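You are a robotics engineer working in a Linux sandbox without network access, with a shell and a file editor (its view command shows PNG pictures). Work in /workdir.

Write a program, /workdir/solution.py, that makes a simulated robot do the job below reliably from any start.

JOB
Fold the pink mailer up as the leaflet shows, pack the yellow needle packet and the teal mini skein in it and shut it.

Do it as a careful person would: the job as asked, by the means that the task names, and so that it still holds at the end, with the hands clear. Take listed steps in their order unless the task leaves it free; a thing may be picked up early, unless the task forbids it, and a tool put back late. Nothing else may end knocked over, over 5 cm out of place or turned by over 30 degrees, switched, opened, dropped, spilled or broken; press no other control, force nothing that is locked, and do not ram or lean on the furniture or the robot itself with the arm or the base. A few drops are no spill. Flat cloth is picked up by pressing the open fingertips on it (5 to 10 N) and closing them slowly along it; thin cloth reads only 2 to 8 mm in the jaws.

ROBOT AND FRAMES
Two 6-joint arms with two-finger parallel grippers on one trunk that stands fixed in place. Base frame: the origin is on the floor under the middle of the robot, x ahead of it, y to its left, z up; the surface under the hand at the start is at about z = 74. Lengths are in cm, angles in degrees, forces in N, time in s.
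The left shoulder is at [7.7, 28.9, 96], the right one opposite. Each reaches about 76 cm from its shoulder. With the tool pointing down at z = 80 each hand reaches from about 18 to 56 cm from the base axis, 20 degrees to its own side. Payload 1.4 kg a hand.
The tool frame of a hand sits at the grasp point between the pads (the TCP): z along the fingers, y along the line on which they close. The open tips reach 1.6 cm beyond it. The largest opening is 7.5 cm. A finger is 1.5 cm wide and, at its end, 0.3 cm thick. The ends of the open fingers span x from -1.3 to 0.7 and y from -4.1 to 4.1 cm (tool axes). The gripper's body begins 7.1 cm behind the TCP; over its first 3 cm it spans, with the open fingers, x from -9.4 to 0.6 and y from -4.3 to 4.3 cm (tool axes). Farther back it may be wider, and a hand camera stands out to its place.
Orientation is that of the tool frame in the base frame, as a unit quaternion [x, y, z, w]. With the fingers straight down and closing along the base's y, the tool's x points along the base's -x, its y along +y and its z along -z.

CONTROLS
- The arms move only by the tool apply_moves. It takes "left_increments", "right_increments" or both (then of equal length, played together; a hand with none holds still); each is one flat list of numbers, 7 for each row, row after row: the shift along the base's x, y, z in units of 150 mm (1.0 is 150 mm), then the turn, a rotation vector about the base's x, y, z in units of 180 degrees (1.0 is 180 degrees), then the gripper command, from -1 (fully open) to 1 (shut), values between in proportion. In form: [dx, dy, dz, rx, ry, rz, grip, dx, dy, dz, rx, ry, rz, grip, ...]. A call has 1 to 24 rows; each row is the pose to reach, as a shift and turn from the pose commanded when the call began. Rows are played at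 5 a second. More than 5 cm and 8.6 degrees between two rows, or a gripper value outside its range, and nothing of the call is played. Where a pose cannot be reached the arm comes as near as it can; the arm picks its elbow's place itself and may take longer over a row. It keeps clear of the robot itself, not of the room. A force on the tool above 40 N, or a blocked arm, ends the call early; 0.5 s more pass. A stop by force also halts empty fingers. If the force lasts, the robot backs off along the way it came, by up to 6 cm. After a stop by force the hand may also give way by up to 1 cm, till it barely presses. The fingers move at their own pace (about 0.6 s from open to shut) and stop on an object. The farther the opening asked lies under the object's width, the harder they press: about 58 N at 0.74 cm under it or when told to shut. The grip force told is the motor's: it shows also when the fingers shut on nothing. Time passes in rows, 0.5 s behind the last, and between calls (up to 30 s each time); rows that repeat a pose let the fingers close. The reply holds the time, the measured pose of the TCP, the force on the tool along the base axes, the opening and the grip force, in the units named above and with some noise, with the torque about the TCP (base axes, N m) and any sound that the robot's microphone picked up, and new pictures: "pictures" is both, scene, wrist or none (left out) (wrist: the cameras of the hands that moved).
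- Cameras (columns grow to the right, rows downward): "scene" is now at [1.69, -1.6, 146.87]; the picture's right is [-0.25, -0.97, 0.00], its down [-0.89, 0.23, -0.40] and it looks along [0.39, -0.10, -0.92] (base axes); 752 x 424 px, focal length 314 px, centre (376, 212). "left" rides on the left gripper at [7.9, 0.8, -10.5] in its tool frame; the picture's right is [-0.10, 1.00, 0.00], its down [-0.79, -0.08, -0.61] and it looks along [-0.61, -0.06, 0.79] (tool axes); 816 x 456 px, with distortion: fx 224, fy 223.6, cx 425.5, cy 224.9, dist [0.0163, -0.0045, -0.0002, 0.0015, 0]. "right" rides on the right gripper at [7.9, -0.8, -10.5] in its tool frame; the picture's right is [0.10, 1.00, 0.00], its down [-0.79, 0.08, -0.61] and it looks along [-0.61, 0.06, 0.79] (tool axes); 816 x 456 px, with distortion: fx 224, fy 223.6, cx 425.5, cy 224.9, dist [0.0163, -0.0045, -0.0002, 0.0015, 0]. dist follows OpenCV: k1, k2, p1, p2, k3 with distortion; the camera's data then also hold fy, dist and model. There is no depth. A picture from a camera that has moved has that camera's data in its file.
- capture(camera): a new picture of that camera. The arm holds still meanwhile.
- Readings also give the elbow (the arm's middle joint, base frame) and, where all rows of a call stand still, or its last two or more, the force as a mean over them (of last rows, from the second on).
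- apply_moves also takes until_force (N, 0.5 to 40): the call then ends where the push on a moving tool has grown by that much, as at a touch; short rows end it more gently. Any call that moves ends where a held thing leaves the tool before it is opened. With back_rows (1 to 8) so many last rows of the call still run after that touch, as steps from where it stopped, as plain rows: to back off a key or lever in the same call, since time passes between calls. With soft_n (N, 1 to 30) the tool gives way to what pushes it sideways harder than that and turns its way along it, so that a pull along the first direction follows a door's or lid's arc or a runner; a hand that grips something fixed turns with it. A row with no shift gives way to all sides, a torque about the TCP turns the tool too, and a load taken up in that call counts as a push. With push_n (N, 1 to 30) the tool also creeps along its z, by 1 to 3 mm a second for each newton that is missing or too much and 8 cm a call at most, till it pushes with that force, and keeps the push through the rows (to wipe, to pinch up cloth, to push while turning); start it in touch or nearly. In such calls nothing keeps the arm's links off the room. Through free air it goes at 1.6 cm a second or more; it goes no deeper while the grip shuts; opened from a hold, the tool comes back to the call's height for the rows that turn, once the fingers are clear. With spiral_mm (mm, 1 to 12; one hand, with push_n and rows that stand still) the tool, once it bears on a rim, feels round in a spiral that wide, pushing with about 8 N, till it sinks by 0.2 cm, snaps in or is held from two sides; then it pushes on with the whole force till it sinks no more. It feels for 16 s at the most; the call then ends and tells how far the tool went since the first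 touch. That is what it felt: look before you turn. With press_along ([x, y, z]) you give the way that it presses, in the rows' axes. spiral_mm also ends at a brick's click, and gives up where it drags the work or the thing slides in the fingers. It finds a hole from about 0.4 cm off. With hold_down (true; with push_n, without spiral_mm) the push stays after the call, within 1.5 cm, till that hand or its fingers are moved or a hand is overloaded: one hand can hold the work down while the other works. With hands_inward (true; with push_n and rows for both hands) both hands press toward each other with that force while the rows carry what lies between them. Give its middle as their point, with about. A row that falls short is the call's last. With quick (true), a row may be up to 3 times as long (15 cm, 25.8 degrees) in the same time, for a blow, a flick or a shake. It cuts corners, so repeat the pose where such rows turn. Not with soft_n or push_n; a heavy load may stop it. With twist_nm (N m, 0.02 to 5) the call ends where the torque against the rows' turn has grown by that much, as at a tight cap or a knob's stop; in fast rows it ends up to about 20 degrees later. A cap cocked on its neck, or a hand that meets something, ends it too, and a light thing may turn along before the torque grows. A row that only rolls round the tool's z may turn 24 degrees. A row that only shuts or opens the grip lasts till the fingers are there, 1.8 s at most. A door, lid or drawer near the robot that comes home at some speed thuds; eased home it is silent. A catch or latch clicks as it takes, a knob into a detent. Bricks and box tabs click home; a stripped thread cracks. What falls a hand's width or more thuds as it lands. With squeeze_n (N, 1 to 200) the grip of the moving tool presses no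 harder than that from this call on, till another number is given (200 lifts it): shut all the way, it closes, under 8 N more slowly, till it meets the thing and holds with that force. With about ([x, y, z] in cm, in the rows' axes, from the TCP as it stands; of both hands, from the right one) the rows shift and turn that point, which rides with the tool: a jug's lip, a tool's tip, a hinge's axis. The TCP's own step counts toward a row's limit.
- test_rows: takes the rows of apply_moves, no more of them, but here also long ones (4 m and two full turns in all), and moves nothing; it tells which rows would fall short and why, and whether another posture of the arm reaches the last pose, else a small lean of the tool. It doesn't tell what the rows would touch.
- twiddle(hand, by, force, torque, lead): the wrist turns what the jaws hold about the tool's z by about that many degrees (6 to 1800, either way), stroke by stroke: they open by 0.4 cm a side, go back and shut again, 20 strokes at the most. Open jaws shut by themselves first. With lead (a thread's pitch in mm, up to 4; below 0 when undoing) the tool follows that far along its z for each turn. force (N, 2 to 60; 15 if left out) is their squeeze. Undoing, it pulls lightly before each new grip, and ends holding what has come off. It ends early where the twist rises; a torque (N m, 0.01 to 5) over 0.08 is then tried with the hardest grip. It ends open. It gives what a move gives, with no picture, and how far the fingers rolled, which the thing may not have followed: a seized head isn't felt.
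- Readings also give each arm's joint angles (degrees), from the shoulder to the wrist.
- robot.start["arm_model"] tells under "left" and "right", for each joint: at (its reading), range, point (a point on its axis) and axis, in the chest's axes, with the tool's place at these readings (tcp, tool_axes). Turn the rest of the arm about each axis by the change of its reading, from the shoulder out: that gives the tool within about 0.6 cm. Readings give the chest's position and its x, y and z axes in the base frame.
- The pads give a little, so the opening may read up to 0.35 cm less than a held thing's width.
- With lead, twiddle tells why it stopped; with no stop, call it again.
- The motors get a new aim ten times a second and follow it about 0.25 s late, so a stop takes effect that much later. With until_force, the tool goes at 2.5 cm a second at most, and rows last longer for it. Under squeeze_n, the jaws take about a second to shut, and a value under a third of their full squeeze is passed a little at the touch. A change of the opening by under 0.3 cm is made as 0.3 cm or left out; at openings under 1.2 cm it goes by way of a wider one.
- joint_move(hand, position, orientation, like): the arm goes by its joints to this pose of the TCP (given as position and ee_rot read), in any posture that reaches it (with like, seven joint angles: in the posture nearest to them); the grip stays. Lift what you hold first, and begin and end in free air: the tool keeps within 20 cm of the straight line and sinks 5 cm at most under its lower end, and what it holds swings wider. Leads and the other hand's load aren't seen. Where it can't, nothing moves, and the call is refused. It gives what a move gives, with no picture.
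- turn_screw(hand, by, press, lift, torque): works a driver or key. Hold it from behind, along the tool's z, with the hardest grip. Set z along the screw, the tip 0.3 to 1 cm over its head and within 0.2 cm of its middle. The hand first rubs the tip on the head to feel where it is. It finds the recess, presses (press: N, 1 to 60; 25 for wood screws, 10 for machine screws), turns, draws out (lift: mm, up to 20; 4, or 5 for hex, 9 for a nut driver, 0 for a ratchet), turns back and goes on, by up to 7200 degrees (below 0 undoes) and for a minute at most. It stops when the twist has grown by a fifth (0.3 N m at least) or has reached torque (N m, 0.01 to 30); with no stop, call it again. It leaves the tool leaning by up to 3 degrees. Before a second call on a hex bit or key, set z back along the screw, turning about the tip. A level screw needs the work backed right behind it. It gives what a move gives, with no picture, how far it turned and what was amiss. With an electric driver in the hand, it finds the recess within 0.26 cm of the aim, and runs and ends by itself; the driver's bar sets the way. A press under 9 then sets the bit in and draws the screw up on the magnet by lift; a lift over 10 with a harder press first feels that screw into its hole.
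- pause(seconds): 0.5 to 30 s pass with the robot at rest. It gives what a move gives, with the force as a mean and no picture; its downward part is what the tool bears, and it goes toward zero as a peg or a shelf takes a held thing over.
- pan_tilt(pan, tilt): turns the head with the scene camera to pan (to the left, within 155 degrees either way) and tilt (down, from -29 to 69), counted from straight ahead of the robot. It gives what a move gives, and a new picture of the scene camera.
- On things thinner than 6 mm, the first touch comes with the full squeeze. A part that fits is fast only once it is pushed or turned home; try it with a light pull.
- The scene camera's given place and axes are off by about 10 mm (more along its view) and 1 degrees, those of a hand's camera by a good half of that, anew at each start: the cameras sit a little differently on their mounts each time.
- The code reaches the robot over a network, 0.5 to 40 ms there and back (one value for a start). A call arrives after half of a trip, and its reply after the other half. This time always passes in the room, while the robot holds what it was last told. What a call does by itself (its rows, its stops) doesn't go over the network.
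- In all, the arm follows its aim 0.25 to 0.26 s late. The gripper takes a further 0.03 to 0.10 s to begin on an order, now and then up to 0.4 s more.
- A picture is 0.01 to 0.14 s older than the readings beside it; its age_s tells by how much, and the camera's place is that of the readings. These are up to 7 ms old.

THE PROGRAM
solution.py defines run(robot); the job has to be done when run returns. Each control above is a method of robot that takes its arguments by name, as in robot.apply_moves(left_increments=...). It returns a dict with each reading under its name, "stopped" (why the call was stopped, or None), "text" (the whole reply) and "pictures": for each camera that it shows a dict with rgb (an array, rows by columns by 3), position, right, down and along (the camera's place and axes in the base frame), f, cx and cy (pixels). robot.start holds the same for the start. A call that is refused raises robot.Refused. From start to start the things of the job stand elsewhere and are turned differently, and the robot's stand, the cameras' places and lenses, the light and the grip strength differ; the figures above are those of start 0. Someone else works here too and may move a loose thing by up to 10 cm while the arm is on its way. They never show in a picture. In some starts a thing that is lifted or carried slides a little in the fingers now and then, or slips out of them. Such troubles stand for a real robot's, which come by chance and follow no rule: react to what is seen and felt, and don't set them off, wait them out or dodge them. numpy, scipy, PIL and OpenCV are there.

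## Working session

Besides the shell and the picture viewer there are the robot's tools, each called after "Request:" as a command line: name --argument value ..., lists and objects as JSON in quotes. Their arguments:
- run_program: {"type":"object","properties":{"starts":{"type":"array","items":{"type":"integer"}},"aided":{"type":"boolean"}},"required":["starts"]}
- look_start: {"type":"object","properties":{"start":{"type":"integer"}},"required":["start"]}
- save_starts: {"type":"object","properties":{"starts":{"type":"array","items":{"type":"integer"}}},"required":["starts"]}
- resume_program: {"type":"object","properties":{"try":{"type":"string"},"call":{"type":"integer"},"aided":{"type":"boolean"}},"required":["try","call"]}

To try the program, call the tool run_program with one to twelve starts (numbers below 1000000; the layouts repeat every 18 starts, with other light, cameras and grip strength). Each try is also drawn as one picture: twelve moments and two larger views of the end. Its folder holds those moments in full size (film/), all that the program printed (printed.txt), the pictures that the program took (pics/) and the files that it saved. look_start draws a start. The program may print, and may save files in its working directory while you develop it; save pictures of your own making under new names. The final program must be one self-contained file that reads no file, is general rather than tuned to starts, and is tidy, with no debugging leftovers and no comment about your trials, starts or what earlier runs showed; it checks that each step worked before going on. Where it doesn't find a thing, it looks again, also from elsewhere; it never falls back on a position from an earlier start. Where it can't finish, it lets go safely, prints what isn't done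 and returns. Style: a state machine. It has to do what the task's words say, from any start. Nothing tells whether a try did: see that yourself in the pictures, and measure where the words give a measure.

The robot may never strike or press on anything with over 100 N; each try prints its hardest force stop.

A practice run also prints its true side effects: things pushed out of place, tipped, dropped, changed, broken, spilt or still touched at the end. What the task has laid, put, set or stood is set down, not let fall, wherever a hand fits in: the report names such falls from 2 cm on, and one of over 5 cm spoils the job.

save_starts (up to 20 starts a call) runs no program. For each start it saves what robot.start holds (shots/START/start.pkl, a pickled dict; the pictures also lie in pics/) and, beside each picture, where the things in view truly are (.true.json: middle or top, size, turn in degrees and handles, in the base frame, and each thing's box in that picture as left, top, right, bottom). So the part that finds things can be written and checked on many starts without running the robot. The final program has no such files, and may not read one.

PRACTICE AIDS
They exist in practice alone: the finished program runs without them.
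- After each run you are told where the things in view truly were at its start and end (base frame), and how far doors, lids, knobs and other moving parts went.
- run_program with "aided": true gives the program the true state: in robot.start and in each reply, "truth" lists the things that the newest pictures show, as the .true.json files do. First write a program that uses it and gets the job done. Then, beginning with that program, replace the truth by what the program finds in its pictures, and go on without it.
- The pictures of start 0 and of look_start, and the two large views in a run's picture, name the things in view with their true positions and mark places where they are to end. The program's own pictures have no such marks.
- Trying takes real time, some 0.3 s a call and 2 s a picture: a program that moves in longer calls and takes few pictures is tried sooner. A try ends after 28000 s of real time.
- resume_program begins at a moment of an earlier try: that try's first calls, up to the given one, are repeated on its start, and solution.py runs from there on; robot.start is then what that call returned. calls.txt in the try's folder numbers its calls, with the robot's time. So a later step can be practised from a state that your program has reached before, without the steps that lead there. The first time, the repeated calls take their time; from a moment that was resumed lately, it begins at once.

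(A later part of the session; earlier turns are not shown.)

Request:
run_program --starts '[81,82,83,84,85,86,87,88,89,90]' --aided false

```text
start 81: the program ran to its end; ended at 1015 s after 477 calls; force stops 0; side effects: none; picture: runs/129_start81/film.png
truly, at the start (base frame, cm): pink mailer middle [40.9, 14.4, 74.1], turned -106.0 degrees; yellow needle packet middle [25.2, -20.4, 74.8], turned -150.0 degrees; pink mailer inside top [41.3, 14.3, 74.3], turned -106.0 degrees; teal mini skein middle [53.7, 39.8, 75.7], turned -22.0 degrees; pink mailer right inner wall middle [35.4, -4.2, 74.1], turned to 0.0 degrees (shut 90.0, open 0.0); pink mailer right wall top middle [36.4, -0.9, 74.1], turned to 0.0 degrees (shut 90.0, open 0.0); pink mailer right front ear middle [29.1, 5.8, 74.1], turned to -0.0 degrees (shut 90.0, open 0.0); pink mailer right outer wall middle [37.4, 2.4, 74.1], turned to -0.0 degrees (shut 90.0, open 0.0); pink mailer right back ear middle [46.2, 0.8, 74.1], turned to 0.0 degrees (shut 90.0, open 0.0); pink mailer front wall middle [32.2, 17.0, 74.1], turned to 0.0 degrees (shut 90.0, open 0.0); pink mailer back wall middle [49.6, 11.9, 74.1], turned to -0.0 degrees (shut 90.0, open 0.0); pink mailer right lid wing middle [55.2, -0.8, 74.1], turned to 0.0 degrees (shut 90.0, open 0.0); pink mailer left front ear middle [35.6, 28.1, 74.1], turned to -0.0 degrees (shut 90.0, open 0.0); pink mailer left inner wall middle [46.4, 33.0, 74.1], turned to 0.0 degrees (shut 90.0, open 0.0); pink mailer lid middle [58.1, 9.4, 74.1], turned to -0.0 degrees (shut 90.0, open 0.0); pink mailer left wall top middle [45.4, 29.8, 74.1], turned to 0.0 degrees (shut 90.0, open 0.0)
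truly, at the end (base frame, cm): pink mailer right wall top middle [37.9, -8.6, 80.5], turned to 89.7 degrees (shut 90.0, open 0.0); pink mailer left wall top middle [38.0, 9.4, 80.4], turned to 90.6 degrees (shut 90.0, open 0.0); pink mailer right outer wall middle [37.9, -9.0, 77.3], turned to 89.6 degrees (shut 90.0, open 0.0); pink mailer left outer wall middle [38.0, 9.7, 77.3], turned to 89.6 degrees (shut 90.0, open 0.0); pink mailer right inner wall middle [37.9, -8.2, 77.4], turned to 89.7 degrees (shut 90.0, open 0.0); pink mailer right lid wing middle [38.0, -7.6, 77.9], turned to 94.6 degrees (shut 90.0, open 0.0); pink mailer left inner wall middle [38.0, 9.0, 77.3], turned to 88.8 degrees (shut 90.0, open 0.0); pink mailer left lid wing middle [38.1, 8.5, 77.9], turned to 92.5 degrees (shut 90.0, open 0.0); pink mailer lid middle [38.0, 0.4, 80.2], turned to 91.5 degrees (shut 90.0, open 0.0); pink mailer front wall middle [32.0, 0.4, 77.3], turned to 89.4 degrees (shut 90.0, open 0.0); pink mailer tuck flap middle [32.3, 0.4, 77.2], turned to 88.1 degrees (shut 90.0, open 0.0); pink mailer back wall middle [43.8, 0.3, 77.3], turned to 90.8 degrees (shut 90.0, open 0.0)
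truly, parts that move: pink mailer right inner wall turns from 90 (shut) to 0 (open) degrees: 0 at the start, 0 to 111.1 on the way, 89.7 at the end; pink mailer right wall top turns from 90 (shut) to 0 (open) degrees: 0 at the start, -1.1 to 91.2 on the way, 89.7 at the end; pink mailer right front ear turns from 90 (shut) to 0 (open) degrees: -0 at the start, -14.1 to 143 on the way, 89.5 at the end; pink mailer right outer wall turns from 90 (shut) to 0 (open) degrees: -0 at the start, -0.2 to 90.7 on the way, 89.6 at the end; pink mailer right back ear turns from 90 (shut) to 0 (open) degrees: 0 at the start, -12.8 to 139.8 on the way, 89.5 at the end; pink mailer front wall turns from 90 (shut) to 0 (open) degrees: 0 at the start, 0 to 141.7 on the way, 89.4 at the end; pink mailer back wall turns from 90 (shut) to 0 (open) degrees: -0 at the start, -0.1 to 141.9 on the way, 90.8 at the end; pink mailer right lid wing turns from 90 (shut) to 0 (open) degrees: 0 at the start, 0 to 162.3 on the way, 94.6 at the end
Done: the mailer is folded, packed and shut.

start 82: the program ran to its end; ended at 1029 s after 497 calls; force stops 0; side effects: none; picture: runs/129_start82/film.png
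truly, at the start (base frame, cm): pink mailer middle [44.5, 8.6, 74.1], turned -55.0 degrees; yellow needle packet middle [67.4, -16.7, 74.8], turned 169.0 degrees; pink mailer inside top [44.9, 8.8, 74.3], turned -55.0 degrees; teal mini skein middle [62.2, 34.1, 75.7], turned -27.0 degrees; pink mailer left inner wall middle [33.3, 24.4, 74.1], turned to 0.0 degrees (shut 90.0, open 0.0); pink mailer left wall top middle [35.3, 21.6, 74.1], turned to 0.0 degrees (shut 90.0, open 0.0); pink mailer left outer wall middle [37.3, 18.8, 74.1], turned to -0.0 degrees (shut 90.0, open 0.0); pink mailer left back ear middle [45.0, 23.2, 74.1], turned to 0.0 degrees (shut 90.0, open 0.0); pink mailer left lid wing middle [53.1, 27.6, 74.1], turned to 0.0 degrees (shut 90.0, open 0.0); pink mailer left front ear middle [30.5, 12.9, 74.1], turned to -0.0 degrees (shut 90.0, open 0.0)
truly, at the end (base frame, cm): pink mailer right wall top middle [35.9, -9.1, 80.5], turned to 89.2 degrees (shut 90.0, open 0.0); pink mailer left wall top middle [36.3, 8.9, 80.5], turned to 90.4 degrees (shut 90.0, open 0.0); pink mailer right outer wall middle [35.9, -9.4, 77.3], turned to 89.6 degrees (shut 90.0, open 0.0); pink mailer left outer wall middle [36.3, 9.3, 77.3], turned to 89.6 degrees (shut 90.0, open 0.0); pink mailer right inner wall middle [35.9, -8.7, 77.4], turned to 90.2 degrees (shut 90.0, open 0.0); pink mailer right lid wing middle [36.0, -8.1, 77.9], turned to 93.5 degrees (shut 90.0, open 0.0); pink mailer left inner wall middle [36.3, 8.5, 77.3], turned to 89.0 degrees (shut 90.0, open 0.0); pink mailer left lid wing middle [36.4, 8.0, 77.9], turned to 92.4 degrees (shut 90.0, open 0.0); pink mailer lid middle [36.2, -0.1, 80.2], turned to 91.5 degrees (shut 90.0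, open 0.0); pink mailer front wall middle [30.2, 0.0, 77.3], turned to 89.4 degrees (shut 90.0, open 0.0); pink mailer tuck flap middle [30.5, 0.0, 77.2], turned to 88.1 degrees (shut 90.0, open 0.0); pink mailer back wall middle [42.0, -0.2, 77.3], turned to 90.8 degrees (shut 90.0, open 0.0)
truly, parts that move: pink mailer left inner wall turns from 90 (shut) to 0 (open) degrees: 0 at the start, 0 to 110.2 on the way, 89 at the end; pink mailer left wall top turns from 90 (shut) to 0 (open) degrees: 0 at the start, -0.8 to 98.4 on the way, 90.4 at the end; pink mailer left outer wall turns from 90 (shut) to 0 (open) degrees: -0 at the start, -0.2 to 90.3 on the way, 89.6 at the end; pink mailer left back ear turns from 90 (shut) to 0 (open) degrees: 0 at the start, -1.1 to 136.7 on the way, 89.5 at the end; pink mailer left lid wing turns from 90 (shut) to 0 (open) degrees: 0 at the start, 0 to 161.6 on the way, 92.4 at the end; pink mailer left front ear turns from 90 (shut) to 0 (open) degrees: -0 at the start, -11.3 to 141.4 on the way, 89.5 at the end; pink mailer back wall turns from 90 (shut) to 0 (open) degrees: -0 at the start, -0.1 to 141.5 on the way, 90.8 at the end; pink mailer lid turns from 90 (shut) to 0 (open) degrees: -0 at the start, -26.1 to 91.5 on the way, 91.5 at the end
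Done: the mailer is folded, packed and shut.

start 83: the program ran to its end; ended at 1326 s after 667 calls; force stops 0; side effects: none; picture: runs/129_start83/film.png
truly, at the start (base frame, cm): pink mailer middle [45.9, 5.2, 74.1], turned -154.0 degrees; yellow needle packet middle [40.9, -27.5, 74.8], turned -150.0 degrees; pink mailer inside top [46.1, 4.8, 74.3], turned -154.0 degrees; teal mini skein middle [41.2, 26.1, 75.7], turned -36.0 degrees; pink mailer right inner wall middle [28.4, -3.2, 74.1], turned to 0.0 degrees (shut 90.0, open 0.0); pink mailer right wall top middle [31.5, -1.7, 74.1], turned to 0.0 degrees (shut 90.0, open 0.0); pink mailer right outer wall middle [34.6, -0.2, 74.1], turned to -0.0 degrees (shut 90.0, open 0.0); pink mailer right back ear middle [39.3, -7.9, 74.1], turned to 0.0 degrees (shut 90.0, open 0.0); pink mailer right front ear middle [31.6, 8.2, 74.1], turned to -0.0 degrees (shut 90.0, open 0.0); pink mailer right lid wing middle [44.2, -15.6, 74.1], turned to 0.0 degrees (shut 90.0, open 0.0); pink mailer back wall middle [49.8, -3.0, 74.1], turned to -0.0 degrees (shut 90.0, open 0.0); pink mailer front wall middle [42.0, 13.3, 74.1], turned to 0.0 degrees (shut 90.0, open 0.0); pink mailer lid middle [53.6, -11.0, 74.1], turned to -0.0 degrees (shut 90.0, open 0.0); pink mailer tuck flap middle [57.3, -18.7, 74.1], turned to -0.0 degrees (shut 90.0, open 0.0); pink mailer left back ear middle [60.2, 2.2, 74.1], turned to 0.0 degrees (shut 90.0, open 0.0); pink mailer left outer wall middle [57.2, 10.6, 74.1], turned to -0.0 degrees (shut 90.0, open 0.0)
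truly, at the end (base frame, cm): pink mailer middle [31.5, -15.2, 74.1], turned -74.0 degrees; yellow needle packet middle [31.4, -18.1, 75.1], turned -166.0 degrees; pink mailer inside top [31.9, -15.1, 74.3], turned -74.0 degrees; teal mini skein middle [30.3, -13.5, 76.0], turned 17.0 degrees; pink mailer right lid wing middle [36.7, -22.1, 86.1], turned to 93.4 degrees (shut 90.0, open 0.0); pink mailer right wall top middle [34.0, -23.9, 80.5], turned to 88.6 degrees (shut 90.0, open 0.0); pink mailer right front ear middle [30.9, -24.8, 77.2], turned to 89.5 degrees (shut 90.0, open 0.0); pink mailer right outer wall middle [34.1, -24.2, 77.3], turned to 89.6 degrees (shut 90.0, open 0.0); pink mailer right inner wall middle [33.9, -23.5, 77.4], turned to 90.7 degrees (shut 90.0, open 0.0); pink mailer tuck flap middle [33.7, -14.6, 92.7], turned to 68.5 degrees (shut 90.0, open 0.0); pink mailer front wall middle [25.9, -16.9, 77.3], turned to 90.1 degrees (shut 90.0, open 0.0); pink mailer left lid wing middle [32.2, -6.6, 86.1], turned to 92.0 degrees (shut 90.0, open 0.0); pink mailer lid middle [36.7, -13.7, 86.2], turned to 3.7 degrees (shut 90.0, open 0.0); pink mailer left wall top middle [29.0, -6.5, 80.4], turned to 92.8 degrees (shut 90.0, open 0.0); pink mailer left outer wall middle [28.9, -6.2, 77.3], turned to 89.6 degrees (shut 90.0, open 0.0); pink mailer left inner wall middle [29.1, -6.9, 77.3], turned to 86.5 degrees (shut 90.0, open 0.0)
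truly, parts that move: pink mailer right inner wall turns from 90 (shut) to 0 (open) degrees: 0 at the start, 0 to 113.6 on the way, 90.7 at the end; pink mailer right wall top turns from 90 (shut) to 0 (open) degrees: 0 at the start, -1.1 to 90.7 on the way, 88.6 at the end; pink mailer right outer wall turns from 90 (shut) to 0 (open) degrees: -0 at the start, -0.2 to 90.3 on the way, 89.6 at the end; pink mailer right back ear turns from 90 (shut) to 0 (open) degrees: 0 at the start, -9.6 to 139.3 on the way, 89.5 at the end; pink mailer right front ear turns from 90 (shut) to 0 (open) degrees: -0 at the start, -14.1 to 144.3 on the way, 89.5 at the end; pink mailer right lid wing turns from 90 (shut) to 0 (open) degrees: 0 at the start, 0 to 157.2 on the way, 93.4 at the end; pink mailer back wall turns from 90 (shut) to 0 (open) degrees: -0 at the start, -0.1 to 141.4 on the way, 90.6 at the end; pink mailer front wall turns from 90 (shut) to 0 (open) degrees: 0 at the start, 0 to 141.6 on the way, 90.1 at the end
shut was cut short: flap and lid do not follow the fingers
shut was cut short: flap and lid do not follow the fingers
shut was cut short: flap and lid do not follow the fingers
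shift 36.5 was cut short: the mailer is no longer where it was
shift 36.5 was cut short: the mailer is no longer where it was
shift 36.5 was cut short: the mailer is no longer where it was
Gave up at the step shift 36.5 - not done: shutting the lid

start 84: the program ran to its end; ended at 1045 s after 496 calls; force stops 0; side effects: none; picture: runs/129_start84/film.png
truly, at the start (base frame, cm): pink mailer middle [43.4, 0.4, 74.1], turned -160.0 degrees; yellow needle packet middle [46.4, -37.1, 74.8], turned 10.0 degrees; pink mailer inside top [43.6, 0.1, 74.3], turned -160.0 degrees; teal mini skein middle [50.6, 23.7, 75.7], turned 23.0 degrees; pink mailer right back ear middle [35.5, -11.9, 74.1], turned to 0.0 degrees (shut 90.0, open 0.0); pink mailer right inner wall middle [25.2, -6.2, 74.1], turned to 0.0 degrees (shut 90.0, open 0.0); pink mailer right wall top middle [28.4, -5.0, 74.1], turned to -0.0 degrees (shut 90.0, open 0.0); pink mailer right outer wall middle [31.7, -3.8, 74.1], turned to -0.0 degrees (shut 90.0, open 0.0); pink mailer right lid wing middle [39.7, -20.1, 74.1], turned to 0.0 degrees (shut 90.0, open 0.0); pink mailer back wall middle [46.5, -8.1, 74.1], turned to -0.0 degrees (shut 90.0, open 0.0); pink mailer right front ear middle [29.5, 4.9, 74.1], turned to -0.0 degrees (shut 90.0, open 0.0); pink mailer lid middle [49.5, -16.4, 74.1], turned to -0.0 degrees (shut 90.0, open 0.0); pink mailer tuck flap middle [52.4, -24.4, 74.1], turned to -0.0 degrees (shut 90.0, open 0.0); pink mailer front wall middle [40.4, 8.9, 74.1], turned to 0.0 degrees (shut 90.0, open 0.0); pink mailer left back ear middle [57.4, -4.0, 74.1], turned to 0.0 degrees (shut 90.0, open 0.0); pink mailer left lid wing middle [59.5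, -12.9, 74.1], turned to 0.0 degrees (shut 90.0, open 0.0)
truly, at the end (base frame, cm): pink mailer right wall top middle [38.2, -8.4, 80.5], turned to 89.5 degrees (shut 90.0, open 0.0); pink mailer left wall top middle [38.2, 9.7, 80.4], turned to 90.9 degrees (shut 90.0, open 0.0); pink mailer right outer wall middle [38.2, -8.7, 77.3], turned to 89.6 degrees (shut 90.0, open 0.0); pink mailer left outer wall middle [38.2, 10.0, 77.3], turned to 89.6 degrees (shut 90.0, open 0.0); pink mailer right inner wall middle [38.2, -8.0, 77.4], turned to 89.9 degrees (shut 90.0, open 0.0); pink mailer right lid wing middle [38.3, -7.4, 77.9], turned to 94.6 degrees (shut 90.0, open 0.0); pink mailer left inner wall middle [38.2, 9.3, 77.3], turned to 88.4 degrees (shut 90.0, open 0.0); pink mailer left lid wing middle [38.3, 8.7, 77.9], turned to 94.5 degrees (shut 90.0, open 0.0); pink mailer lid middle [38.3, 0.7, 80.2], turned to 91.2 degrees (shut 90.0, open 0.0); pink mailer front wall middle [32.3, 0.6, 77.3], turned to 89.3 degrees (shut 90.0, open 0.0); pink mailer tuck flap middle [32.6, 0.6, 77.2], turned to 88.4 degrees (shut 90.0, open 0.0); pink mailer back wall middle [44.1, 0.7, 77.3], turned to 91.1 degrees (shut 90.0, open 0.0)
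truly, parts that move: pink mailer right back ear turns from 90 (shut) to 0 (open) degrees: 0 at the start, -10.4 to 137.4 on the way, 89.5 at the end; pink mailer right inner wall turns from 90 (shut) to 0 (open) degrees: 0 at the start, 0 to 114.5 on the way, 89.9 at the end; pink mailer right wall top turns from 90 (shut) to 0 (open) degrees: -0 at the start, -1.3 to 90.8 on the way, 89.5 at the end; pink mailer right outer wall turns from 90 (shut) to 0 (open) degrees: -0 at the start, -0.2 to 91.2 on the way, 89.6 at the end; pink mailer right lid wing turns from 90 (shut) to 0 (open) degrees: 0 at the start, 0 to 158.5 on the way, 94.6 at the end; pink mailer back wall turns from 90 (shut) to 0 (open) degrees: -0 at the start, -0.1 to 141.3 on the way, 91.1 at the end; pink mailer right front ear turns from 90 (shut) to 0 (open) degrees: -0 at the start, -6.6 to 144.4 on the way, 89.5 at the end; pink mailer lid turns from 90 (shut) to 0 (open) degrees: -0 at the start, -23.5 to 91.2 on the way, 91.2 at the end
Done: the mailer is folded, packed and shut.

start 85: the program ran to its end; ended at 1034 s after 489 calls; force stops 0; side effects: none; picture: runs/129_start85/film.png
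truly, at the start (base frame, cm): pink mailer middle [46.7, 12.5, 74.1], turned -131.0 degrees; yellow needle packet middle [47.0, -12.0, 74.8], turned -40.0 degrees; pink mailer inside top [47.0, 12.2, 74.3], turned -131.0 degrees; teal mini skein middle [52.3, 33.0, 75.7], turned -1.0 degrees; pink mailer left front ear middle [47.5, 27.1, 74.1], turned to -0.0 degrees (shut 90.0, open 0.0)
truly, at the end (base frame, cm): pink mailer right wall top middle [36.9, -8.9, 80.5], turned to 89.4 degrees (shut 90.0, open 0.0); pink mailer left wall top middle [37.3, 9.2, 80.4], turned to 90.8 degrees (shut 90.0, open 0.0); pink mailer right outer wall middle [36.9, -9.2, 77.3], turned to 89.6 degrees (shut 90.0, open 0.0); pink mailer left outer wall middle [37.3, 9.5, 77.3], turned to 89.6 degrees (shut 90.0, open 0.0); pink mailer right inner wall middle [36.9, -8.5, 77.4], turned to 89.9 degrees (shut 90.0, open 0.0); pink mailer right lid wing middle [37.0, -7.9, 77.9], turned to 93.9 degrees (shut 90.0, open 0.0); pink mailer left lid wing middle [37.4, 8.3, 77.9], turned to 90.9 degrees (shut 90.0, open 0.0); pink mailer left inner wall middle [37.3, 8.8, 77.3], turned to 88.5 degrees (shut 90.0, open 0.0); pink mailer lid middle [37.2, 0.1, 80.2], turned to 91.5 degrees (shut 90.0, open 0.0); pink mailer front wall middle [31.2, 0.3, 77.3], turned to 89.4 degrees (shut 90.0, open 0.0); pink mailer tuck flap middle [31.5, 0.3, 77.2], turned to 88.1 degrees (shut 90.0, open 0.0); pink mailer back wall middle [43.0, 0.0, 77.3], turned to 90.8 degrees (shut 90.0, open 0.0)
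truly, parts that move: pink mailer left front ear turns from 90 (shut) to 0 (open) degrees: -0 at the start, -11.6 to 144.9 on the way, 89.5 at the end; pink mailer front wall turns from 90 (shut) to 0 (open) degrees: 0 at the start, 0 to 140.4 on the way, 89.4 at the end; pink mailer right front ear turns from 90 (shut) to 0 (open) degrees: -0 at the start, -11.6 to 140.6 on the way, 89.5 at the end; pink mailer left outer wall turns from 90 (shut) to 0 (open) degrees: -0 at the start, -1.6 to 90 on the way, 89.6 at the end; pink mailer left wall top turns from 90 (shut) to 0 (open) degrees: 0 at the start, -3.8 to 98.3 on the way, 90.8 at the end; pink mailer left inner wall turns from 90 (shut) to 0 (open) degrees: 0 at the start, 0 to 109.2 on the way, 88.5 at the end; pink mailer left back ear turns from 90 (shut) to 0 (open) degrees: 0 at the start, -1.1 to 138.5 on the way, 89.5 at the end; pink mailer back wall turns from 90 (shut) to 0 (open) degrees: -0 at the start, -0.1 to 141.5 on the way, 90.8 at the end
Done: the mailer is folded, packed and shut.

start 86: the program ran to its end; ended at 1077 s after 530 calls; force stops 0; side effects: none; picture: runs/129_start86/film.png
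truly, at the start (base frame, cm): pink mailer middle [32.1, 10.7, 74.1], turned 178.0 degrees; yellow needle packet middle [44.0, -29.4, 74.8], turned -24.0 degrees; pink mailer inside top [32.1, 10.3, 74.3], turned 178.0 degrees; teal mini skein middle [36.5, 28.6, 75.7], turned -5.0 degrees; pink mailer front wall middle [32.4, 19.8, 74.1], turned to 0.0 degrees (shut 90.0, open 0.0); pink mailer left front ear middle [44.0, 19.3, 74.1], turned to -0.0 degrees (shut 90.0, open 0.0); pink mailer right front ear middle [20.8, 20.0, 74.1], turned to -0.0 degrees (shut 90.0, open 0.0); pink mailer left outer wall middle [44.6, 10.4, 74.1], turned to -0.0 degrees (shut 90.0, open 0.0); pink mailer right outer wall middle [19.6, 11.1, 74.1], turned to -0.0 degrees (shut 90.0, open 0.0); pink mailer left wall top middle [48.1, 10.2, 74.1], turned to 0.0 degrees (shut 90.0, open 0.0); pink mailer back wall middle [31.9, 1.7, 74.1], turned to -0.0 degrees (shut 90.0, open 0.0); pink mailer left inner wall middle [51.5, 10.1, 74.1], turned to 0.0 degrees (shut 90.0, open 0.0); pink mailer left back ear middle [43.5, 1.5, 74.1], turned to 0.0 degrees (shut 90.0, open 0.0); pink mailer right back ear middle [20.3, 2.2, 74.1], turned to 0.0 degrees (shut 90.0, open 0.0); pink mailer lid middle [31.6, -7.2, 74.1], turned to -0.0 degrees (shut 90.0, open 0.0); pink mailer tuck flap middle [31.3, -15.7, 74.1], turned to -0.0 degrees (shut 90.0, open 0.0)
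truly, at the end (base frame, cm): pink mailer right wall top middle [38.0, -10.0, 80.5], turned to 89.7 degrees (shut 90.0, open 0.0); pink mailer left wall top middle [38.1, 8.0, 80.4], turned to 91.0 degrees (shut 90.0, open 0.0); pink mailer right outer wall middle [38.0, -10.4, 77.3], turned to 89.6 degrees (shut 90.0, open 0.0); pink mailer left outer wall middle [38.1, 8.3, 77.3], turned to 89.6 degrees (shut 90.0, open 0.0); pink mailer right inner wall middle [38.0, -9.6, 77.4], turned to 89.6 degrees (shut 90.0, open 0.0); pink mailer right lid wing middle [38.1, -9.0, 77.9], turned to 95.0 degrees (shut 90.0, open 0.0); pink mailer left inner wall middle [38.1, 7.6, 77.3], turned to 88.3 degrees (shut 90.0, open 0.0); pink mailer left lid wing middle [38.2, 7.1, 77.9], turned to 93.0 degrees (shut 90.0, open 0.0); pink mailer lid middle [38.1, -1.0, 80.2], turned to 91.4 degrees (shut 90.0, open 0.0); pink mailer front wall middle [32.1, -1.0, 77.3], turned to 89.4 degrees (shut 90.0, open 0.0); pink mailer tuck flap middle [32.4, -1.0, 77.2], turned to 88.2 degrees (shut 90.0, open 0.0); pink mailer back wall middle [43.9, -1.0, 77.3], turned to 90.9 degrees (shut 90.0, open 0.0); mailer leaflet middle [72.9, 4.6, 87.3], turned -80.0 degrees
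truly, parts that move: pink mailer front wall turns from 90 (shut) to 0 (open) degrees: 0 at the start, 0 to 140.2 on the way, 89.4 at the end; pink mailer left front ear turns from 90 (shut) to 0 (open) degrees: -0 at the start, -11.1 to 146.7 on the way, 89.5 at the end; pink mailer right front ear turns from 90 (shut) to 0 (open) degrees: -0 at the start, -11.1 to 142.6 on the way, 89.5 at the end; pink mailer left outer wall turns from 90 (shut) to 0 (open) degrees: -0 at the start, -0.3 to 90 on the way, 89.6 at the end; pink mailer right outer wall turns from 90 (shut) to 0 (open) degrees: -0 at the start, -0.2 to 91 on the way, 89.6 at the end; pink mailer left wall top turns from 90 (shut) to 0 (open) degrees: 0 at the start, -1.1 to 98.4 on the way, 91 at the end; pink mailer back wall turns from 90 (shut) to 0 (open) degrees: -0 at the start, -0.1 to 141.2 on the way, 90.9 at the end; pink mailer left inner wall turns from 90 (shut) to 0 (open) degrees: 0 at the start, 0 to 111.5 on the way, 88.3 at the end
Done: the mailer is folded, packed and shut.

start 87: the program ran to its end; ended at 1023 s after 493 calls; force stops 0; side effects: none; picture: runs/129_start87/film.png
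truly, at the start (base frame, cm): pink mailer middle [46.5, -0.2, 74.1], turned -119.0 degrees; yellow needle packet middle [37.9, -28.8, 74.8], turned -152.0 degrees; pink mailer inside top [46.8, -0.4, 74.3], turned -119.0 degrees; teal mini skein middle [57.7, 27.2, 75.7], turned -41.0 degrees; pink mailer right inner wall middle [37.0, -17.2, 74.1], turned to 0.0 degrees (shut 90.0, open 0.0); pink mailer right wall top middle [38.7, -14.2, 74.1], turned to 0.0 degrees (shut 90.0, open 0.0); pink mailer right front ear middle [33.0, -6.0, 74.1], turned to -0.0 degrees (shut 90.0, open 0.0); pink mailer right outer wall middle [40.4, -11.1, 74.1], turned to -0.0 degrees (shut 90.0, open 0.0); pink mailer right back ear middle [48.6, -14.7, 74.1], turned to 0.0 degrees (shut 90.0, open 0.0); pink mailer front wall middle [38.6, 4.2, 74.1], turned to 0.0 degrees (shut 90.0, open 0.0); pink mailer back wall middle [54.4, -4.7, 74.1], turned to -0.0 degrees (shut 90.0, open 0.0); pink mailer right lid wing middle [57.1, -18.2, 74.1], turned to 0.0 degrees (shut 90.0, open 0.0); pink mailer left front ear middle [44.4, 14.3, 74.1], turned to -0.0 degrees (shut 90.0, open 0.0); pink mailer lid middle [62.2, -9.0, 74.1], turned to -0.0 degrees (shut 90.0, open 0.0); pink mailer left outer wall middle [52.6, 10.7, 74.1], turned to -0.0 degrees (shut 90.0, open 0.0); pink mailer left back ear middle [59.9, 5.6, 74.1], turned to 0.0 degrees (shut 90.0, open 0.0)
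truly, at the end (base frame, cm): pink mailer right wall top middle [36.3, -8.6, 80.5], turned to 89.4 degrees (shut 90.0, open 0.0); pink mailer left wall top middle [36.3, 9.4, 80.4], turned to 90.8 degrees (shut 90.0, open 0.0); pink mailer right outer wall middle [36.3, -8.9, 77.3], turned to 89.6 degrees (shut 90.0, open 0.0); pink mailer right inner wall middle [36.3, -8.2, 77.4], turned to 90.0 degrees (shut 90.0, open 0.0); pink mailer right lid wing middle [36.3, -7.6, 77.9], turned to 94.9 degrees (shut 90.0, open 0.0); pink mailer left outer wall middle [36.3, 9.8, 77.3], turned to 89.6 degrees (shut 90.0, open 0.0); pink mailer left inner wall middle [36.3, 9.1, 77.3], turned to 88.6 degrees (shut 90.0, open 0.0); pink mailer left lid wing middle [36.4, 8.5, 77.9], turned to 93.5 degrees (shut 90.0, open 0.0); pink mailer lid middle [36.3, 0.4, 80.2], turned to 91.5 degrees (shut 90.0, open 0.0); pink mailer front wall middle [30.3, 0.4, 77.3], turned to 89.4 degrees (shut 90.0, open 0.0); pink mailer tuck flap middle [30.6, 0.4, 77.2], turned to 88.1 degrees (shut 90.0, open 0.0); pink mailer back wall middle [42.1, 0.4, 77.3], turned to 90.8 degrees (shut 90.0, open 0.0)
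truly, parts that move: pink mailer right inner wall turns from 90 (shut) to 0 (open) degrees: 0 at the start, 0 to 111.4 on the way, 90 at the end; pink mailer right wall top turns from 90 (shut) to 0 (open) degrees: 0 at the start, -2 to 91.3 on the way, 89.4 at the end; pink mailer right front ear turns from 90 (shut) to 0 (open) degrees: -0 at the start, -13.1 to 144.3 on the way, 89.5 at the end; pink mailer right outer wall turns from 90 (shut) to 0 (open) degrees: -0 at the start, -0.5 to 90.2 on the way, 89.6 at the end; pink mailer right back ear turns from 90 (shut) to 0 (open) degrees: 0 at the start, -12.1 to 141 on the way, 89.5 at the end; pink mailer front wall turns from 90 (shut) to 0 (open) degrees: 0 at the start, 0 to 141.2 on the way, 89.4 at the end; pink mailer back wall turns from 90 (shut) to 0 (open) degrees: -0 at the start, -0.1 to 141.7 on the way, 90.8 at the end; pink mailer right lid wing turns from 90 (shut) to 0 (open) degrees: 0 at the start, 0 to 158.8 on the way, 94.9 at the end
Done: the mailer is folded, packed and shut.

start 88: the program ran to its end; ended at 1024 s after 486 calls; force stops 0; side effects: none; picture: runs/129_start88/film.png
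truly, at the start (base frame, cm): pink mailer middle [44.3, -10.8, 74.1], turned -82.0 degrees; yellow needle packet middle [45.7, -45.0, 74.8], turned -60.0 degrees; pink mailer inside top [44.7, -10.8, 74.3], turned -82.0 degrees; teal mini skein middle [58.7, 28.5, 75.7], turned -9.0 degrees; pink mailer right front ear middle [37.0, -23.5, 74.1], turned to -0.0 degrees (shut 90.0, open 0.0); pink mailer front wall middle [35.3, -12.0, 74.1], turned to 0.0 degrees (shut 90.0, open 0.0); pink mailer right outer wall middle [46.0, -23.2, 74.1], turned to -0.0 degrees (shut 90.0, open 0.0); pink mailer right wall top middle [46.4, -26.6, 74.1], turned to 0.0 degrees (shut 90.0, open 0.0); pink mailer right inner wall middle [46.9, -30.0, 74.1], turned to 0.0 degrees (shut 90.0, open 0.0); pink mailer left front ear middle [33.9, -0.5, 74.1], turned to -0.0 degrees (shut 90.0, open 0.0); pink mailer right back ear middle [54.7, -21.1, 74.1], turned to 0.0 degrees (shut 90.0, open 0.0); pink mailer back wall middle [53.3, -9.6, 74.1], turned to -0.0 degrees (shut 90.0, open 0.0); pink mailer left outer wall middle [42.6, 1.6, 74.1], turned to -0.0 degrees (shut 90.0, open 0.0); pink mailer left wall top middle [42.1, 5.0, 74.1], turned to 0.0 degrees (shut 90.0, open 0.0); pink mailer left back ear middle [51.5, 1.9, 74.1], turned to 0.0 degrees (shut 90.0, open 0.0); pink mailer right lid wing middle [63.6, -18.8, 74.1], turned to 0.0 degrees (shut 90.0, open 0.0)
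truly, at the end (base frame, cm): pink mailer right wall top middle [37.1, -9.3, 80.5], turned to 89.6 degrees (shut 90.0, open 0.0); pink mailer left wall top middle [37.8, 8.7, 80.4], turned to 90.7 degrees (shut 90.0, open 0.0); pink mailer right outer wall middle [37.0, -9.6, 77.3], turned to 89.6 degrees (shut 90.0, open 0.0); pink mailer right inner wall middle [37.1, -8.9, 77.4], turned to 89.8 degrees (shut 90.0, open 0.0); pink mailer left outer wall middle [37.8, 9.1, 77.3], turned to 89.6 degrees (shut 90.0, open 0.0); pink mailer right lid wing middle [37.2, -8.3, 77.9], turned to 95.0 degrees (shut 90.0, open 0.0); pink mailer left inner wall middle [37.8, 8.4, 77.3], turned to 88.7 degrees (shut 90.0, open 0.0); pink mailer left lid wing middle [37.8, 7.7, 77.9], turned to 94.5 degrees (shut 90.0, open 0.0); pink mailer lid middle [37.5, -0.3, 80.2], turned to 91.4 degrees (shut 90.0, open 0.0); pink mailer front wall middle [31.5, 0.0, 77.3], turned to 89.4 degrees (shut 90.0, open 0.0); pink mailer tuck flap middle [31.8, -0.1, 77.2], turned to 88.2 degrees (shut 90.0, open 0.0); pink mailer back wall middle [43.3, -0.5, 77.3], turned to 90.9 degrees (shut 90.0, open 0.0)
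truly, parts that move: pink mailer right front ear turns from 90 (shut) to 0 (open) degrees: -0 at the start, -6.3 to 146.7 on the way, 89.5 at the end; pink mailer front wall turns from 90 (shut) to 0 (open) degrees: 0 at the start, 0 to 137.9 on the way, 89.4 at the end; pink mailer right outer wall turns from 90 (shut) to 0 (open) degrees: -0 at the start, -0.2 to 91.6 on the way, 89.6 at the end; pink mailer right wall top turns from 90 (shut) to 0 (open) degrees: 0 at the start, -0.4 to 91.2 on the way, 89.6 at the end; pink mailer right inner wall turns from 90 (shut) to 0 (open) degrees: 0 at the start, 0 to 113.4 on the way, 89.8 at the end; pink mailer left front ear turns from 90 (shut) to 0 (open) degrees: -0 at the start, -6.3 to 141.6 on the way, 89.5 at the end; pink mailer right back ear turns from 90 (shut) to 0 (open) degrees: 0 at the start, -10.7 to 139.8 on the way, 89.5 at the end; pink mailer back wall turns from 90 (shut) to 0 (open) degrees: -0 at the start, -0.1 to 141.8 on the way, 90.9 at the end
Done: the mailer is folded, packed and shut.

start 89: the program ran to its end; ended at 1017 s after 492 calls; force stops 0; side effects: none; picture: runs/129_start89/film.png
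truly, at the start (base frame, cm): pink mailer middle [39.5, 3.2, 74.1], turned -134.0 degrees; yellow needle packet middle [32.9, -31.3, 74.8], turned -143.0 degrees; pink mailer inside top [39.8, 2.9, 74.3], turned -134.0 degrees; teal mini skein middle [43.0, 35.7, 75.7], turned -33.0 degrees; pink mailer left front ear middle [41.1, 17.7, 74.1], turned to -0.0 degrees (shut 90.0, open 0.0); pink mailer front wall middle [33.0, 9.4, 74.1], turned to 0.0 degrees (shut 90.0, open 0.0); pink mailer right wall top middle [28.4, -8.4, 74.1], turned to 0.0 degrees (shut 90.0, open 0.0); pink mailer right inner wall middle [26.1, -10.8, 74.1], turned to 0.0 degrees (shut 90.0, open 0.0); pink mailer right outer wall middle [30.8, -5.9, 74.1], turned to -0.0 degrees (shut 90.0, open 0.0); pink mailer right front ear middle [25.0, 1.0, 74.1], turned to -0.0 degrees (shut 90.0, open 0.0); pink mailer left outer wall middle [48.1, 12.2, 74.1], turned to -0.0 degrees (shut 90.0, open 0.0); pink mailer right back ear middle [37.9, -11.4, 74.1], turned to 0.0 degrees (shut 90.0, open 0.0); pink mailer left wall top middle [50.6, 14.7, 74.1], turned to 0.0 degrees (shut 90.0, open 0.0); pink mailer left inner wall middle [52.9, 17.2, 74.1], turned to 0.0 degrees (shut 90.0, open 0.0); pink mailer back wall middle [46.0, -3.1, 74.1], turned to -0.0 degrees (shut 90.0, open 0.0); pink mailer right lid wing middle [45.2, -16.9, 74.1], turned to 0.0 degrees (shut 90.0, open 0.0)
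truly, at the end (base frame, cm): pink mailer right wall top middle [37.8, -8.1, 80.5], turned to 88.9 degrees (shut 90.0, open 0.0); pink mailer left wall top middle [37.7, 9.9, 80.5], turned to 90.0 degrees (shut 90.0, open 0.0); pink mailer right outer wall middle [37.8, -8.4, 77.3], turned to 89.6 degrees (shut 90.0, open 0.0); pink mailer left outer wall middle [37.7, 10.3, 77.3], turned to 89.6 degrees (shut 90.0, open 0.0); pink mailer right inner wall middle [37.8, -7.7, 77.4], turned to 90.4 degrees (shut 90.0, open 0.0); pink mailer right lid wing middle [37.8, -7.1, 77.9], turned to 94.5 degrees (shut 90.0, open 0.0); pink mailer left inner wall middle [37.7, 9.6, 77.4], turned to 89.3 degrees (shut 90.0, open 0.0); pink mailer left lid wing middle [37.7, 8.9, 77.9], turned to 94.6 degrees (shut 90.0, open 0.0); pink mailer lid middle [37.8, 0.9, 80.2], turned to 91.2 degrees (shut 90.0, open 0.0); pink mailer front wall middle [31.8, 0.9, 77.3], turned to 89.3 degrees (shut 90.0, open 0.0); pink mailer tuck flap middle [32.1, 0.9, 77.2], turned to 88.3 degrees (shut 90.0, open 0.0); pink mailer back wall middle [43.6, 0.9, 77.3], turned to 91.1 degrees (shut 90.0, open 0.0)
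truly, parts that move: pink mailer left front ear turns from 90 (shut) to 0 (open) degrees: -0 at the start, -3.6 to 143.4 on the way, 89.5 at the end; pink mailer front wall turns from 90 (shut) to 0 (open) degrees: 0 at the start, 0 to 136.3 on the way, 89.3 at the end; pink mailer right wall top turns from 90 (shut) to 0 (open) degrees: 0 at the start, -1.2 to 91.1 on the way, 88.9 at the end; pink mailer right inner wall turns from 90 (shut) to 0 (open) degrees: 0 at the start, 0 to 111.6 on the way, 90.4 at the end; pink mailer right outer wall turns from 90 (shut) to 0 (open) degrees: -0 at the start, -0.2 to 90.9 on the way, 89.6 at the end; pink mailer right front ear turns from 90 (shut) to 0 (open) degrees: -0 at the start, -3.6 to 142.4 on the way, 89.5 at the end; pink mailer left outer wall turns from 90 (shut) to 0 (open) degrees: -0 at the start, -0.2 to 90.3 on the way, 89.6 at the end; pink mailer right back ear turns from 90 (shut) to 0 (open) degrees: 0 at the start, -11.9 to 140 on the way, 89.5 at the end
Done: the mailer is folded, packed and shut.

start 90: the program ran to its end; ended at 1043 s after 497 calls; force stops 0; side effects: none; picture: runs/129_start90/film.png
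truly, at the start (base frame, cm): pink mailer middle [27.7, -2.9, 74.1], turned -114.0 degrees; yellow needle packet middle [43.3, -32.3, 74.8], turned 119.0 degrees; pink mailer inside top [28.0, -3.0, 74.3], turned -114.0 degrees; teal mini skein middle [28.7, 20.0, 75.7], turned -19.0 degrees; pink mailer left front ear middle [24.3, 11.4, 74.1], turned to -0.0 degrees (shut 90.0, open 0.0); pink mailer left outer wall middle [32.8, 8.5, 74.1], turned to -0.0 degrees (shut 90.0, open 0.0); pink mailer front wall middle [19.4, 0.9, 74.1], turned to 0.0 degrees (shut 90.0, open 0.0); pink mailer left wall top middle [34.3, 11.7, 74.1], turned to -0.0 degrees (shut 90.0, open 0.0); pink mailer left inner wall middle [35.7, 14.8, 74.1], turned to -0.0 degrees (shut 90.0, open 0.0); pink mailer left back ear middle [40.6, 4.0, 74.1], turned to 0.0 degrees (shut 90.0, open 0.0); pink mailer back wall middle [35.9, -6.6, 74.1], turned to -0.0 degrees (shut 90.0, open 0.0); pink mailer right front ear middle [14.7, -9.8, 74.1], turned to -0.0 degrees (shut 90.0, open 0.0); pink mailer right outer wall middle [22.5, -14.3, 74.1], turned to -0.0 degrees (shut 90.0, open 0.0); pink mailer left lid wing middle [48.4, -0.7, 74.1], turned to 0.0 degrees (shut 90.0, open 0.0); pink mailer right back ear middle [31.0, -17.1, 74.1], turned to 0.0 degrees (shut 90.0, open 0.0); pink mailer right wall top middle [21.0, -17.4, 74.1], turned to 0.0 degrees (shut 90.0, open 0.0)
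truly, at the end (base frame, cm): pink mailer right wall top middle [34.2, -9.8, 80.5], turned to 89.5 degrees (shut 90.0, open 0.0); pink mailer left wall top middle [35.1, 8.2, 80.4], turned to 90.8 degrees (shut 90.0, open 0.0); pink mailer right outer wall middle [34.2, -10.1, 77.3], turned to 89.6 degrees (shut 90.0, open 0.0); pink mailer right inner wall middle [34.2, -9.4, 77.4], turned to 89.8 degrees (shut 90.0, open 0.0); pink mailer right lid wing middle [34.3, -8.8, 77.9], turned to 94.5 degrees (shut 90.0, open 0.0); pink mailer left outer wall middle [35.1, 8.6, 77.3], turned to 89.6 degrees (shut 90.0, open 0.0); pink mailer left inner wall middle [35.1, 7.9, 77.3], turned to 88.5 degrees (shut 90.0, open 0.0); pink mailer left lid wing middle [35.1, 7.3, 77.9], turned to 92.2 degrees (shut 90.0, open 0.0); pink mailer lid middle [34.7, -0.8, 80.2], turned to 91.5 degrees (shut 90.0, open 0.0); pink mailer front wall middle [28.7, -0.5, 77.3], turned to 89.4 degrees (shut 90.0, open 0.0); pink mailer tuck flap middle [29.0, -0.5, 77.2], turned to 88.1 degrees (shut 90.0, open 0.0); pink mailer back wall middle [40.5, -1.1, 77.3], turned to 90.8 degrees (shut 90.0, open 0.0); mailer leaflet middle [72.1, -6.1, 87.3], turned -92.0 degrees
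truly, parts that move: pink mailer left front ear turns from 90 (shut) to 0 (open) degrees: -0 at the start, -16.4 to 140.4 on the way, 89.5 at the end; pink mailer left outer wall turns from 90 (shut) to 0 (open) degrees: -0 at the start, -0.3 to 90.1 on the way, 89.6 at the end; pink mailer front wall turns from 90 (shut) to 0 (open) degrees: 0 at the start, 0 to 142.2 on the way, 89.4 at the end; pink mailer left wall top turns from 90 (shut) to 0 (open) degrees: -0 at the start, -1.8 to 98.2 on the way, 90.8 at the end; pink mailer left inner wall turns from 90 (shut) to 0 (open) degrees: -0 at the start, -0.1 to 104.6 on the way, 88.5 at the end; pink mailer left back ear turns from 90 (shut) to 0 (open) degrees: 0 at the start, -1 to 139.6 on the way, 89.5 at the end; pink mailer back wall turns from 90 (shut) to 0 (open) degrees: -0 at the start, -0.1 to 141.8 on the way, 90.8 at the end; pink mailer right front ear turns from 90 (shut) to 0 (open) degrees: -0 at the start, -16.4 to 145.2 on the way, 89.5 at the end
shut was cut short: flap and lid do not follow the fingers
Done: the mailer is folded, packed and shut.
```

```bash
cd /workdir; ls runs/129_start83 runs/129_start83/film; ls runs/129_start83/pics | tail -70 | tr '\n' ' '; tail -200 runs/129_start83/calls.txt | head -60 | cut -c1-200
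```

```text
runs/129_start83:
calls.txt
film
film.png
pics
printed.txt
solution.py

runs/129_start83/film:
00_0s.png
01_84s.png
02_197s.png
03_460s.png
04_659s.png
05_888s.png
06_986s.png
07_1041s.png
08_1135s.png
09_1225s.png
10_1273s.png
11_1326s.png
610_left.json 610_left.png 611_scene.json 611_scene.png 618_scene.json 618_scene.png 619_left.json 619_left.png 620_right.json 620_right.png 623_left.json 623_left.png 630_right.json 630_right.png 643_scene.json 643_scene.png 644_left.json 644_left.png 645_right.json 645_right.png 648_left.json 648_left.png 658_scene.json 658_scene.png 659_left.json 659_left.png 660_right.json 660_right.png 663_right.json 663_right.png 666_left.json 666_left.png 667_scene.json 667_scene.png 674_scene.json 674_scene.png 675_left.json 675_left.png 676_right.json 676_right.png 679_left.json 679_left.png 681_left.json 681_left.png 687_scene.json 687_scene.png 688_left.json 688_left.png 689_right.json 689_right.png 692_left.json 692_left.png 694_left.json 694_left.png 700_scene.json 700_scene.png 701_left.json 701_left.png 702_right.json 702_right.png 705_left.json 705_left.png 707_left.json 707_left.png 713_scene.json 713_scene.png 714_left.json 714_left.png 715_right.json 715_right.png 468 975.7 s apply_moves
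469 977.7 s pause
470 977.7 s capture
471 979.5 s apply_moves
472 983.3 s apply_moves
473 984.0 s apply_moves
474 986.0 s pause
475 986.0 s capture
476 991.4 s apply_moves
477 992.3 s apply_moves
478 994.0 s apply_moves
479 995.0 s apply_moves
480 997.1 s apply_moves
481 997.8 s apply_moves
482 999.3 s apply_moves
483 1001.3 s pause
484 1001.3 s capture
485 1001.4 s capture
486 1001.4 s capture
487 1005.3 s apply_moves
488 1007.3 s pause
489 1007.3 s capture
490 1010.9 s apply_moves
491 1012.9 s pause
492 1012.9 s capture
493 1013.0 s capture
494 1017.8 s apply_moves
495 1019.8 s pause
496 1019.8 s capture
497 1019.9 s capture
498 1023.9 s apply_moves
499 1025.9 s pause
500 1025.9 s capture
501 1026.0 s capture
502 1031.0 s apply_moves
503 1032.9 s apply_moves
504 1034.8 s apply_moves
505 1036.0 s apply_moves
506 1038.9 s apply_moves
507 1040.9 s pause
508 1040.9 s capture
509 1041.0 s capture
510 1041.0 s capture
511 1043.5 s apply_moves
512 1045.5 s pause
513 1045.5 s capture
514 1048.3 s apply_moves
515 1052.4 s apply_moves
516 1053.4 s apply_moves
517 1054.3 s apply_moves
518 1058.6 s apply_moves
519 1060.6 s pause
520 1060.6 s capture
521 1062.2 s apply_moves
522 1068.0 s apply_moves
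523 1072.3 s apply_moves
524 1087.9 s pause
525 1090.8 s apply_moves
526 1094.9 s apply_moves
527 1097.0 s apply_moves
```

View /workdir/runs/129_start83/film.png

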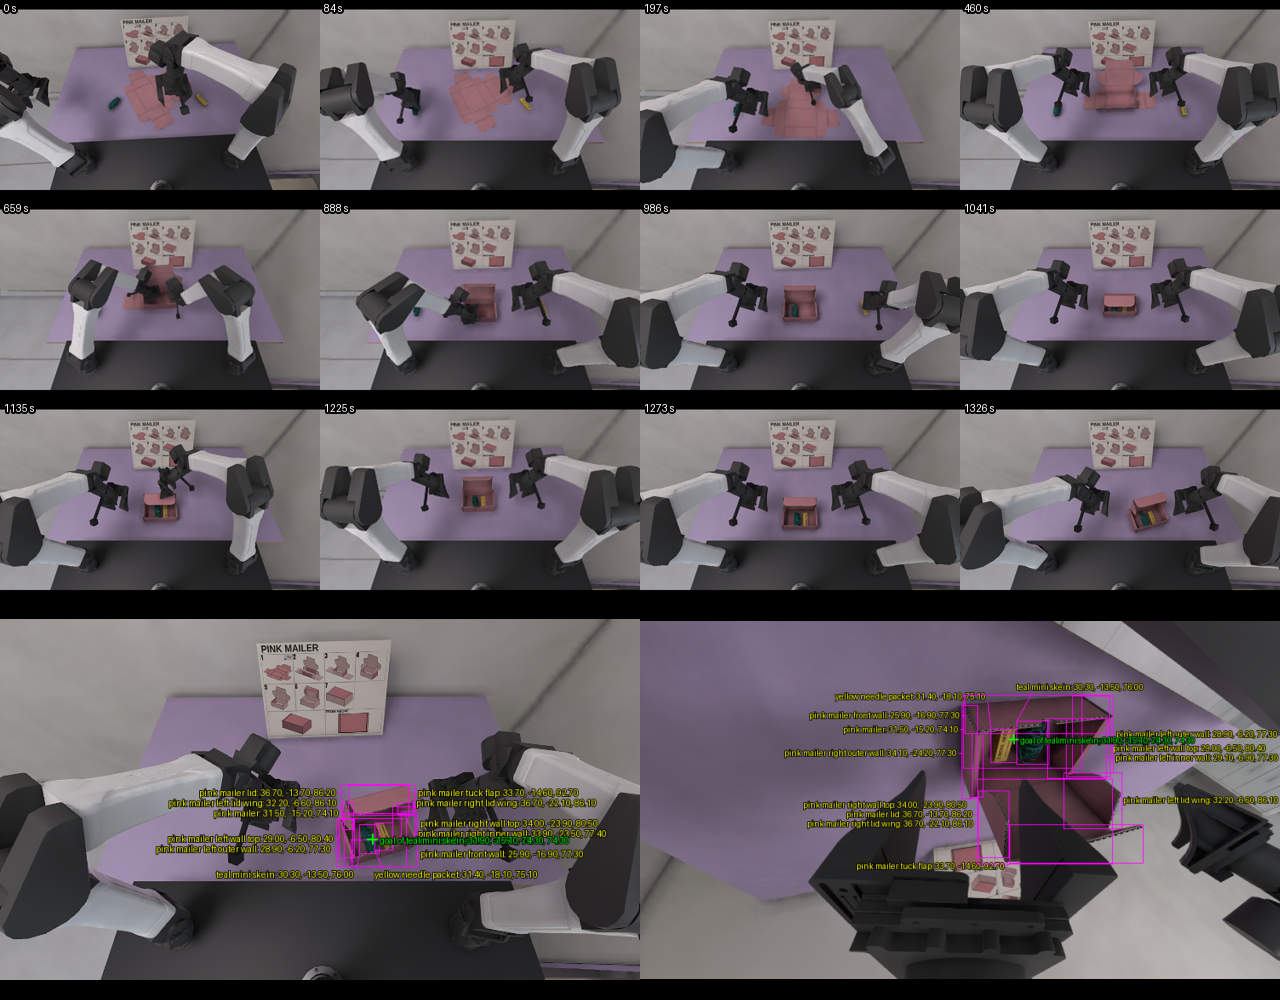

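```bash
cd /workdir && ls runs/129_start83/pics/*.png | tail -82 | xargs -n1 basename | tr '\n' ' '; cat mont.py; cat pp.py | head -50; cat runs/129_start83/pics/667_scene.json | head -c 600
```

```text
445_left.png 446_right.png 449_left.png 455_right.png 457_right.png 469_scene.png 470_left.png 471_right.png 474_right.png 480_left.png 492_scene.png 493_left.png 494_right.png 497_left.png 502_scene.png 511_scene.png 512_left.png 513_right.png 516_right.png 521_scene.png 530_scene.png 531_left.png 532_right.png 535_right.png 538_left.png 539_scene.png 542_left.png 543_scene.png 546_left.png 547_scene.png 554_scene.png 555_left.png 556_right.png 559_left.png 566_right.png 579_scene.png 580_left.png 581_right.png 584_left.png 594_scene.png 595_left.png 596_right.png 599_right.png 602_left.png 603_scene.png 606_left.png 607_scene.png 610_left.png 611_scene.png 618_scene.png 619_left.png 620_right.png 623_left.png 630_right.png 643_scene.png 644_left.png 645_right.png 648_left.png 658_scene.png 659_left.png 660_right.png 663_right.png 666_left.png 667_scene.png 674_scene.png 675_left.png 676_right.png 679_left.png 681_left.png 687_scene.png 688_left.png 689_right.png 692_left.png 694_left.png 700_scene.png 701_left.png 702_right.png 705_left.png 707_left.png 713_scene.png 714_left.png 715_right.png import sys,cv2,numpy as np,os
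# mont.py out cols scale files...
out,cols,sc=sys.argv[1],int(sys.argv[2]),float(sys.argv[3])
ims=[]
for f in sys.argv[4:]:
    im=cv2.imread(f); im=cv2.resize(im,(int(816*sc),int(456*sc)),interpolation=cv2.INTER_AREA if sc<1 else cv2.INTER_CUBIC)
    im=(255*(im/255.)**0.7).astype(np.uint8)
    cv2.putText(im,os.path.basename(f)[:-4],(5,18),0,0.55,(0,255,255),2); ims.append(im)
while len(ims)%cols: ims.append(ims[0]*0)
cv2.imwrite(out,np.vstack([np.hstack(ims[i:i+cols]) for i in range(0,len(ims),cols)]))
# helpers for offline work on a run's data.pkl
import pickle,glob,json,os
from job import *
np.set_printoptions(precision=1,suppress=True,linewidth=200)
class Run:
    def __init__(s,name):
        s.dir=glob.glob(f'runs/{name}*')[0]; s.__dict__.update(pickle.load(open(s.dir+'/data.pkl','rb'))); s.files=None
    def rgb(s,k):
        if s.files is None:
            f=s.dir+'/keys.pkl'
            if not os.path.exists(f): pickle.dump({int(cv2.imread(p)[::7,::7].sum()):p for p in glob.glob(s.dir+'/pics/*.png')},open(f,'wb'))
            s.files=pickle.load(open(f,'rb'))
        return cv2.imread(s.files[s.shots[k]['key']])[...,::-1].copy()
    def view(s,k):
        h=s.shots[k]; return View(h['camera'],dict(h['pic'],rgb=s.rgb(k)),h['reading'],s.looks[-1]['gains'][h['camera']])
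    def belief(s,look,truth=False):
        B=Belief(); B.x,B.cov=look['x'].copy(),look['cov'].copy()
        if truth: B.x=look['after'].copy(); B.x[B.ANGLES]=s.shots[look['last']-1]['tang']
        return B
def overlay(view,B,scale=1,draw=True):
    im=cv2.resize(view.rgb,None,fx=scale,fy=scale,interpolation=cv2.INTER_CUBIC); eye,axes=B.eye(view); A=B.x[B.ANGLES]
    pts,mid,out,face=rim_points(eye,A); vis=cast(eye,pts,*fold(A)).min(0)>.985; px=view.project(pts,eye,axes)
    if draw:
        for p in px[vis&view.sees(pts,eye,axes)]: cv2.circle(im,tuple(np.round(((p+.5)*scale-.5)*8).astype(int).tolist()),6,(0,255,0),-1,cv2.LINE_AA,3)
    return im,px
def crop(view,B,size=460,draw=True,pad=10):
    _,px=overlay(view,B); lo=np.maximum(px.min(0)-pad,0); hi=np.minimum(px.max(0)+pad,view.rgb.shape[1::-1]); sc=size/max(hi-lo)
    im=overlay(view,B,sc,draw)[0]; a,b=(lo*sc).astype(int),(hi*sc).astype(int); im=im[a[1]:b[1],a[0]:b[0]][:size,:size]
    out=np.zeros((size,size,3),'u1'); out[:im.shape[0],:im.shape[1]]=im; return out
def sheet(tiles,cols,path='v/a.png'):
    tiles=list(tiles)
    while len(tiles)%cols: tiles.append(tiles[0]*0)
    cv2.imwrite(path,np.vstack([np.hstack(tiles[i:i+cols]) for i in range(0,len(tiles),cols)])[...,::-1])
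{"position": [2.82, 0.01, 147.65], "right": [0.001, -1.0, 0.0], "down": [-0.8657, -0.0009, -0.5005], "along": [0.5005, 0.0005, -0.8657], "f": 318.9, "cx": 376.0, "cy": 212.0, "age_s": 0.027}
```

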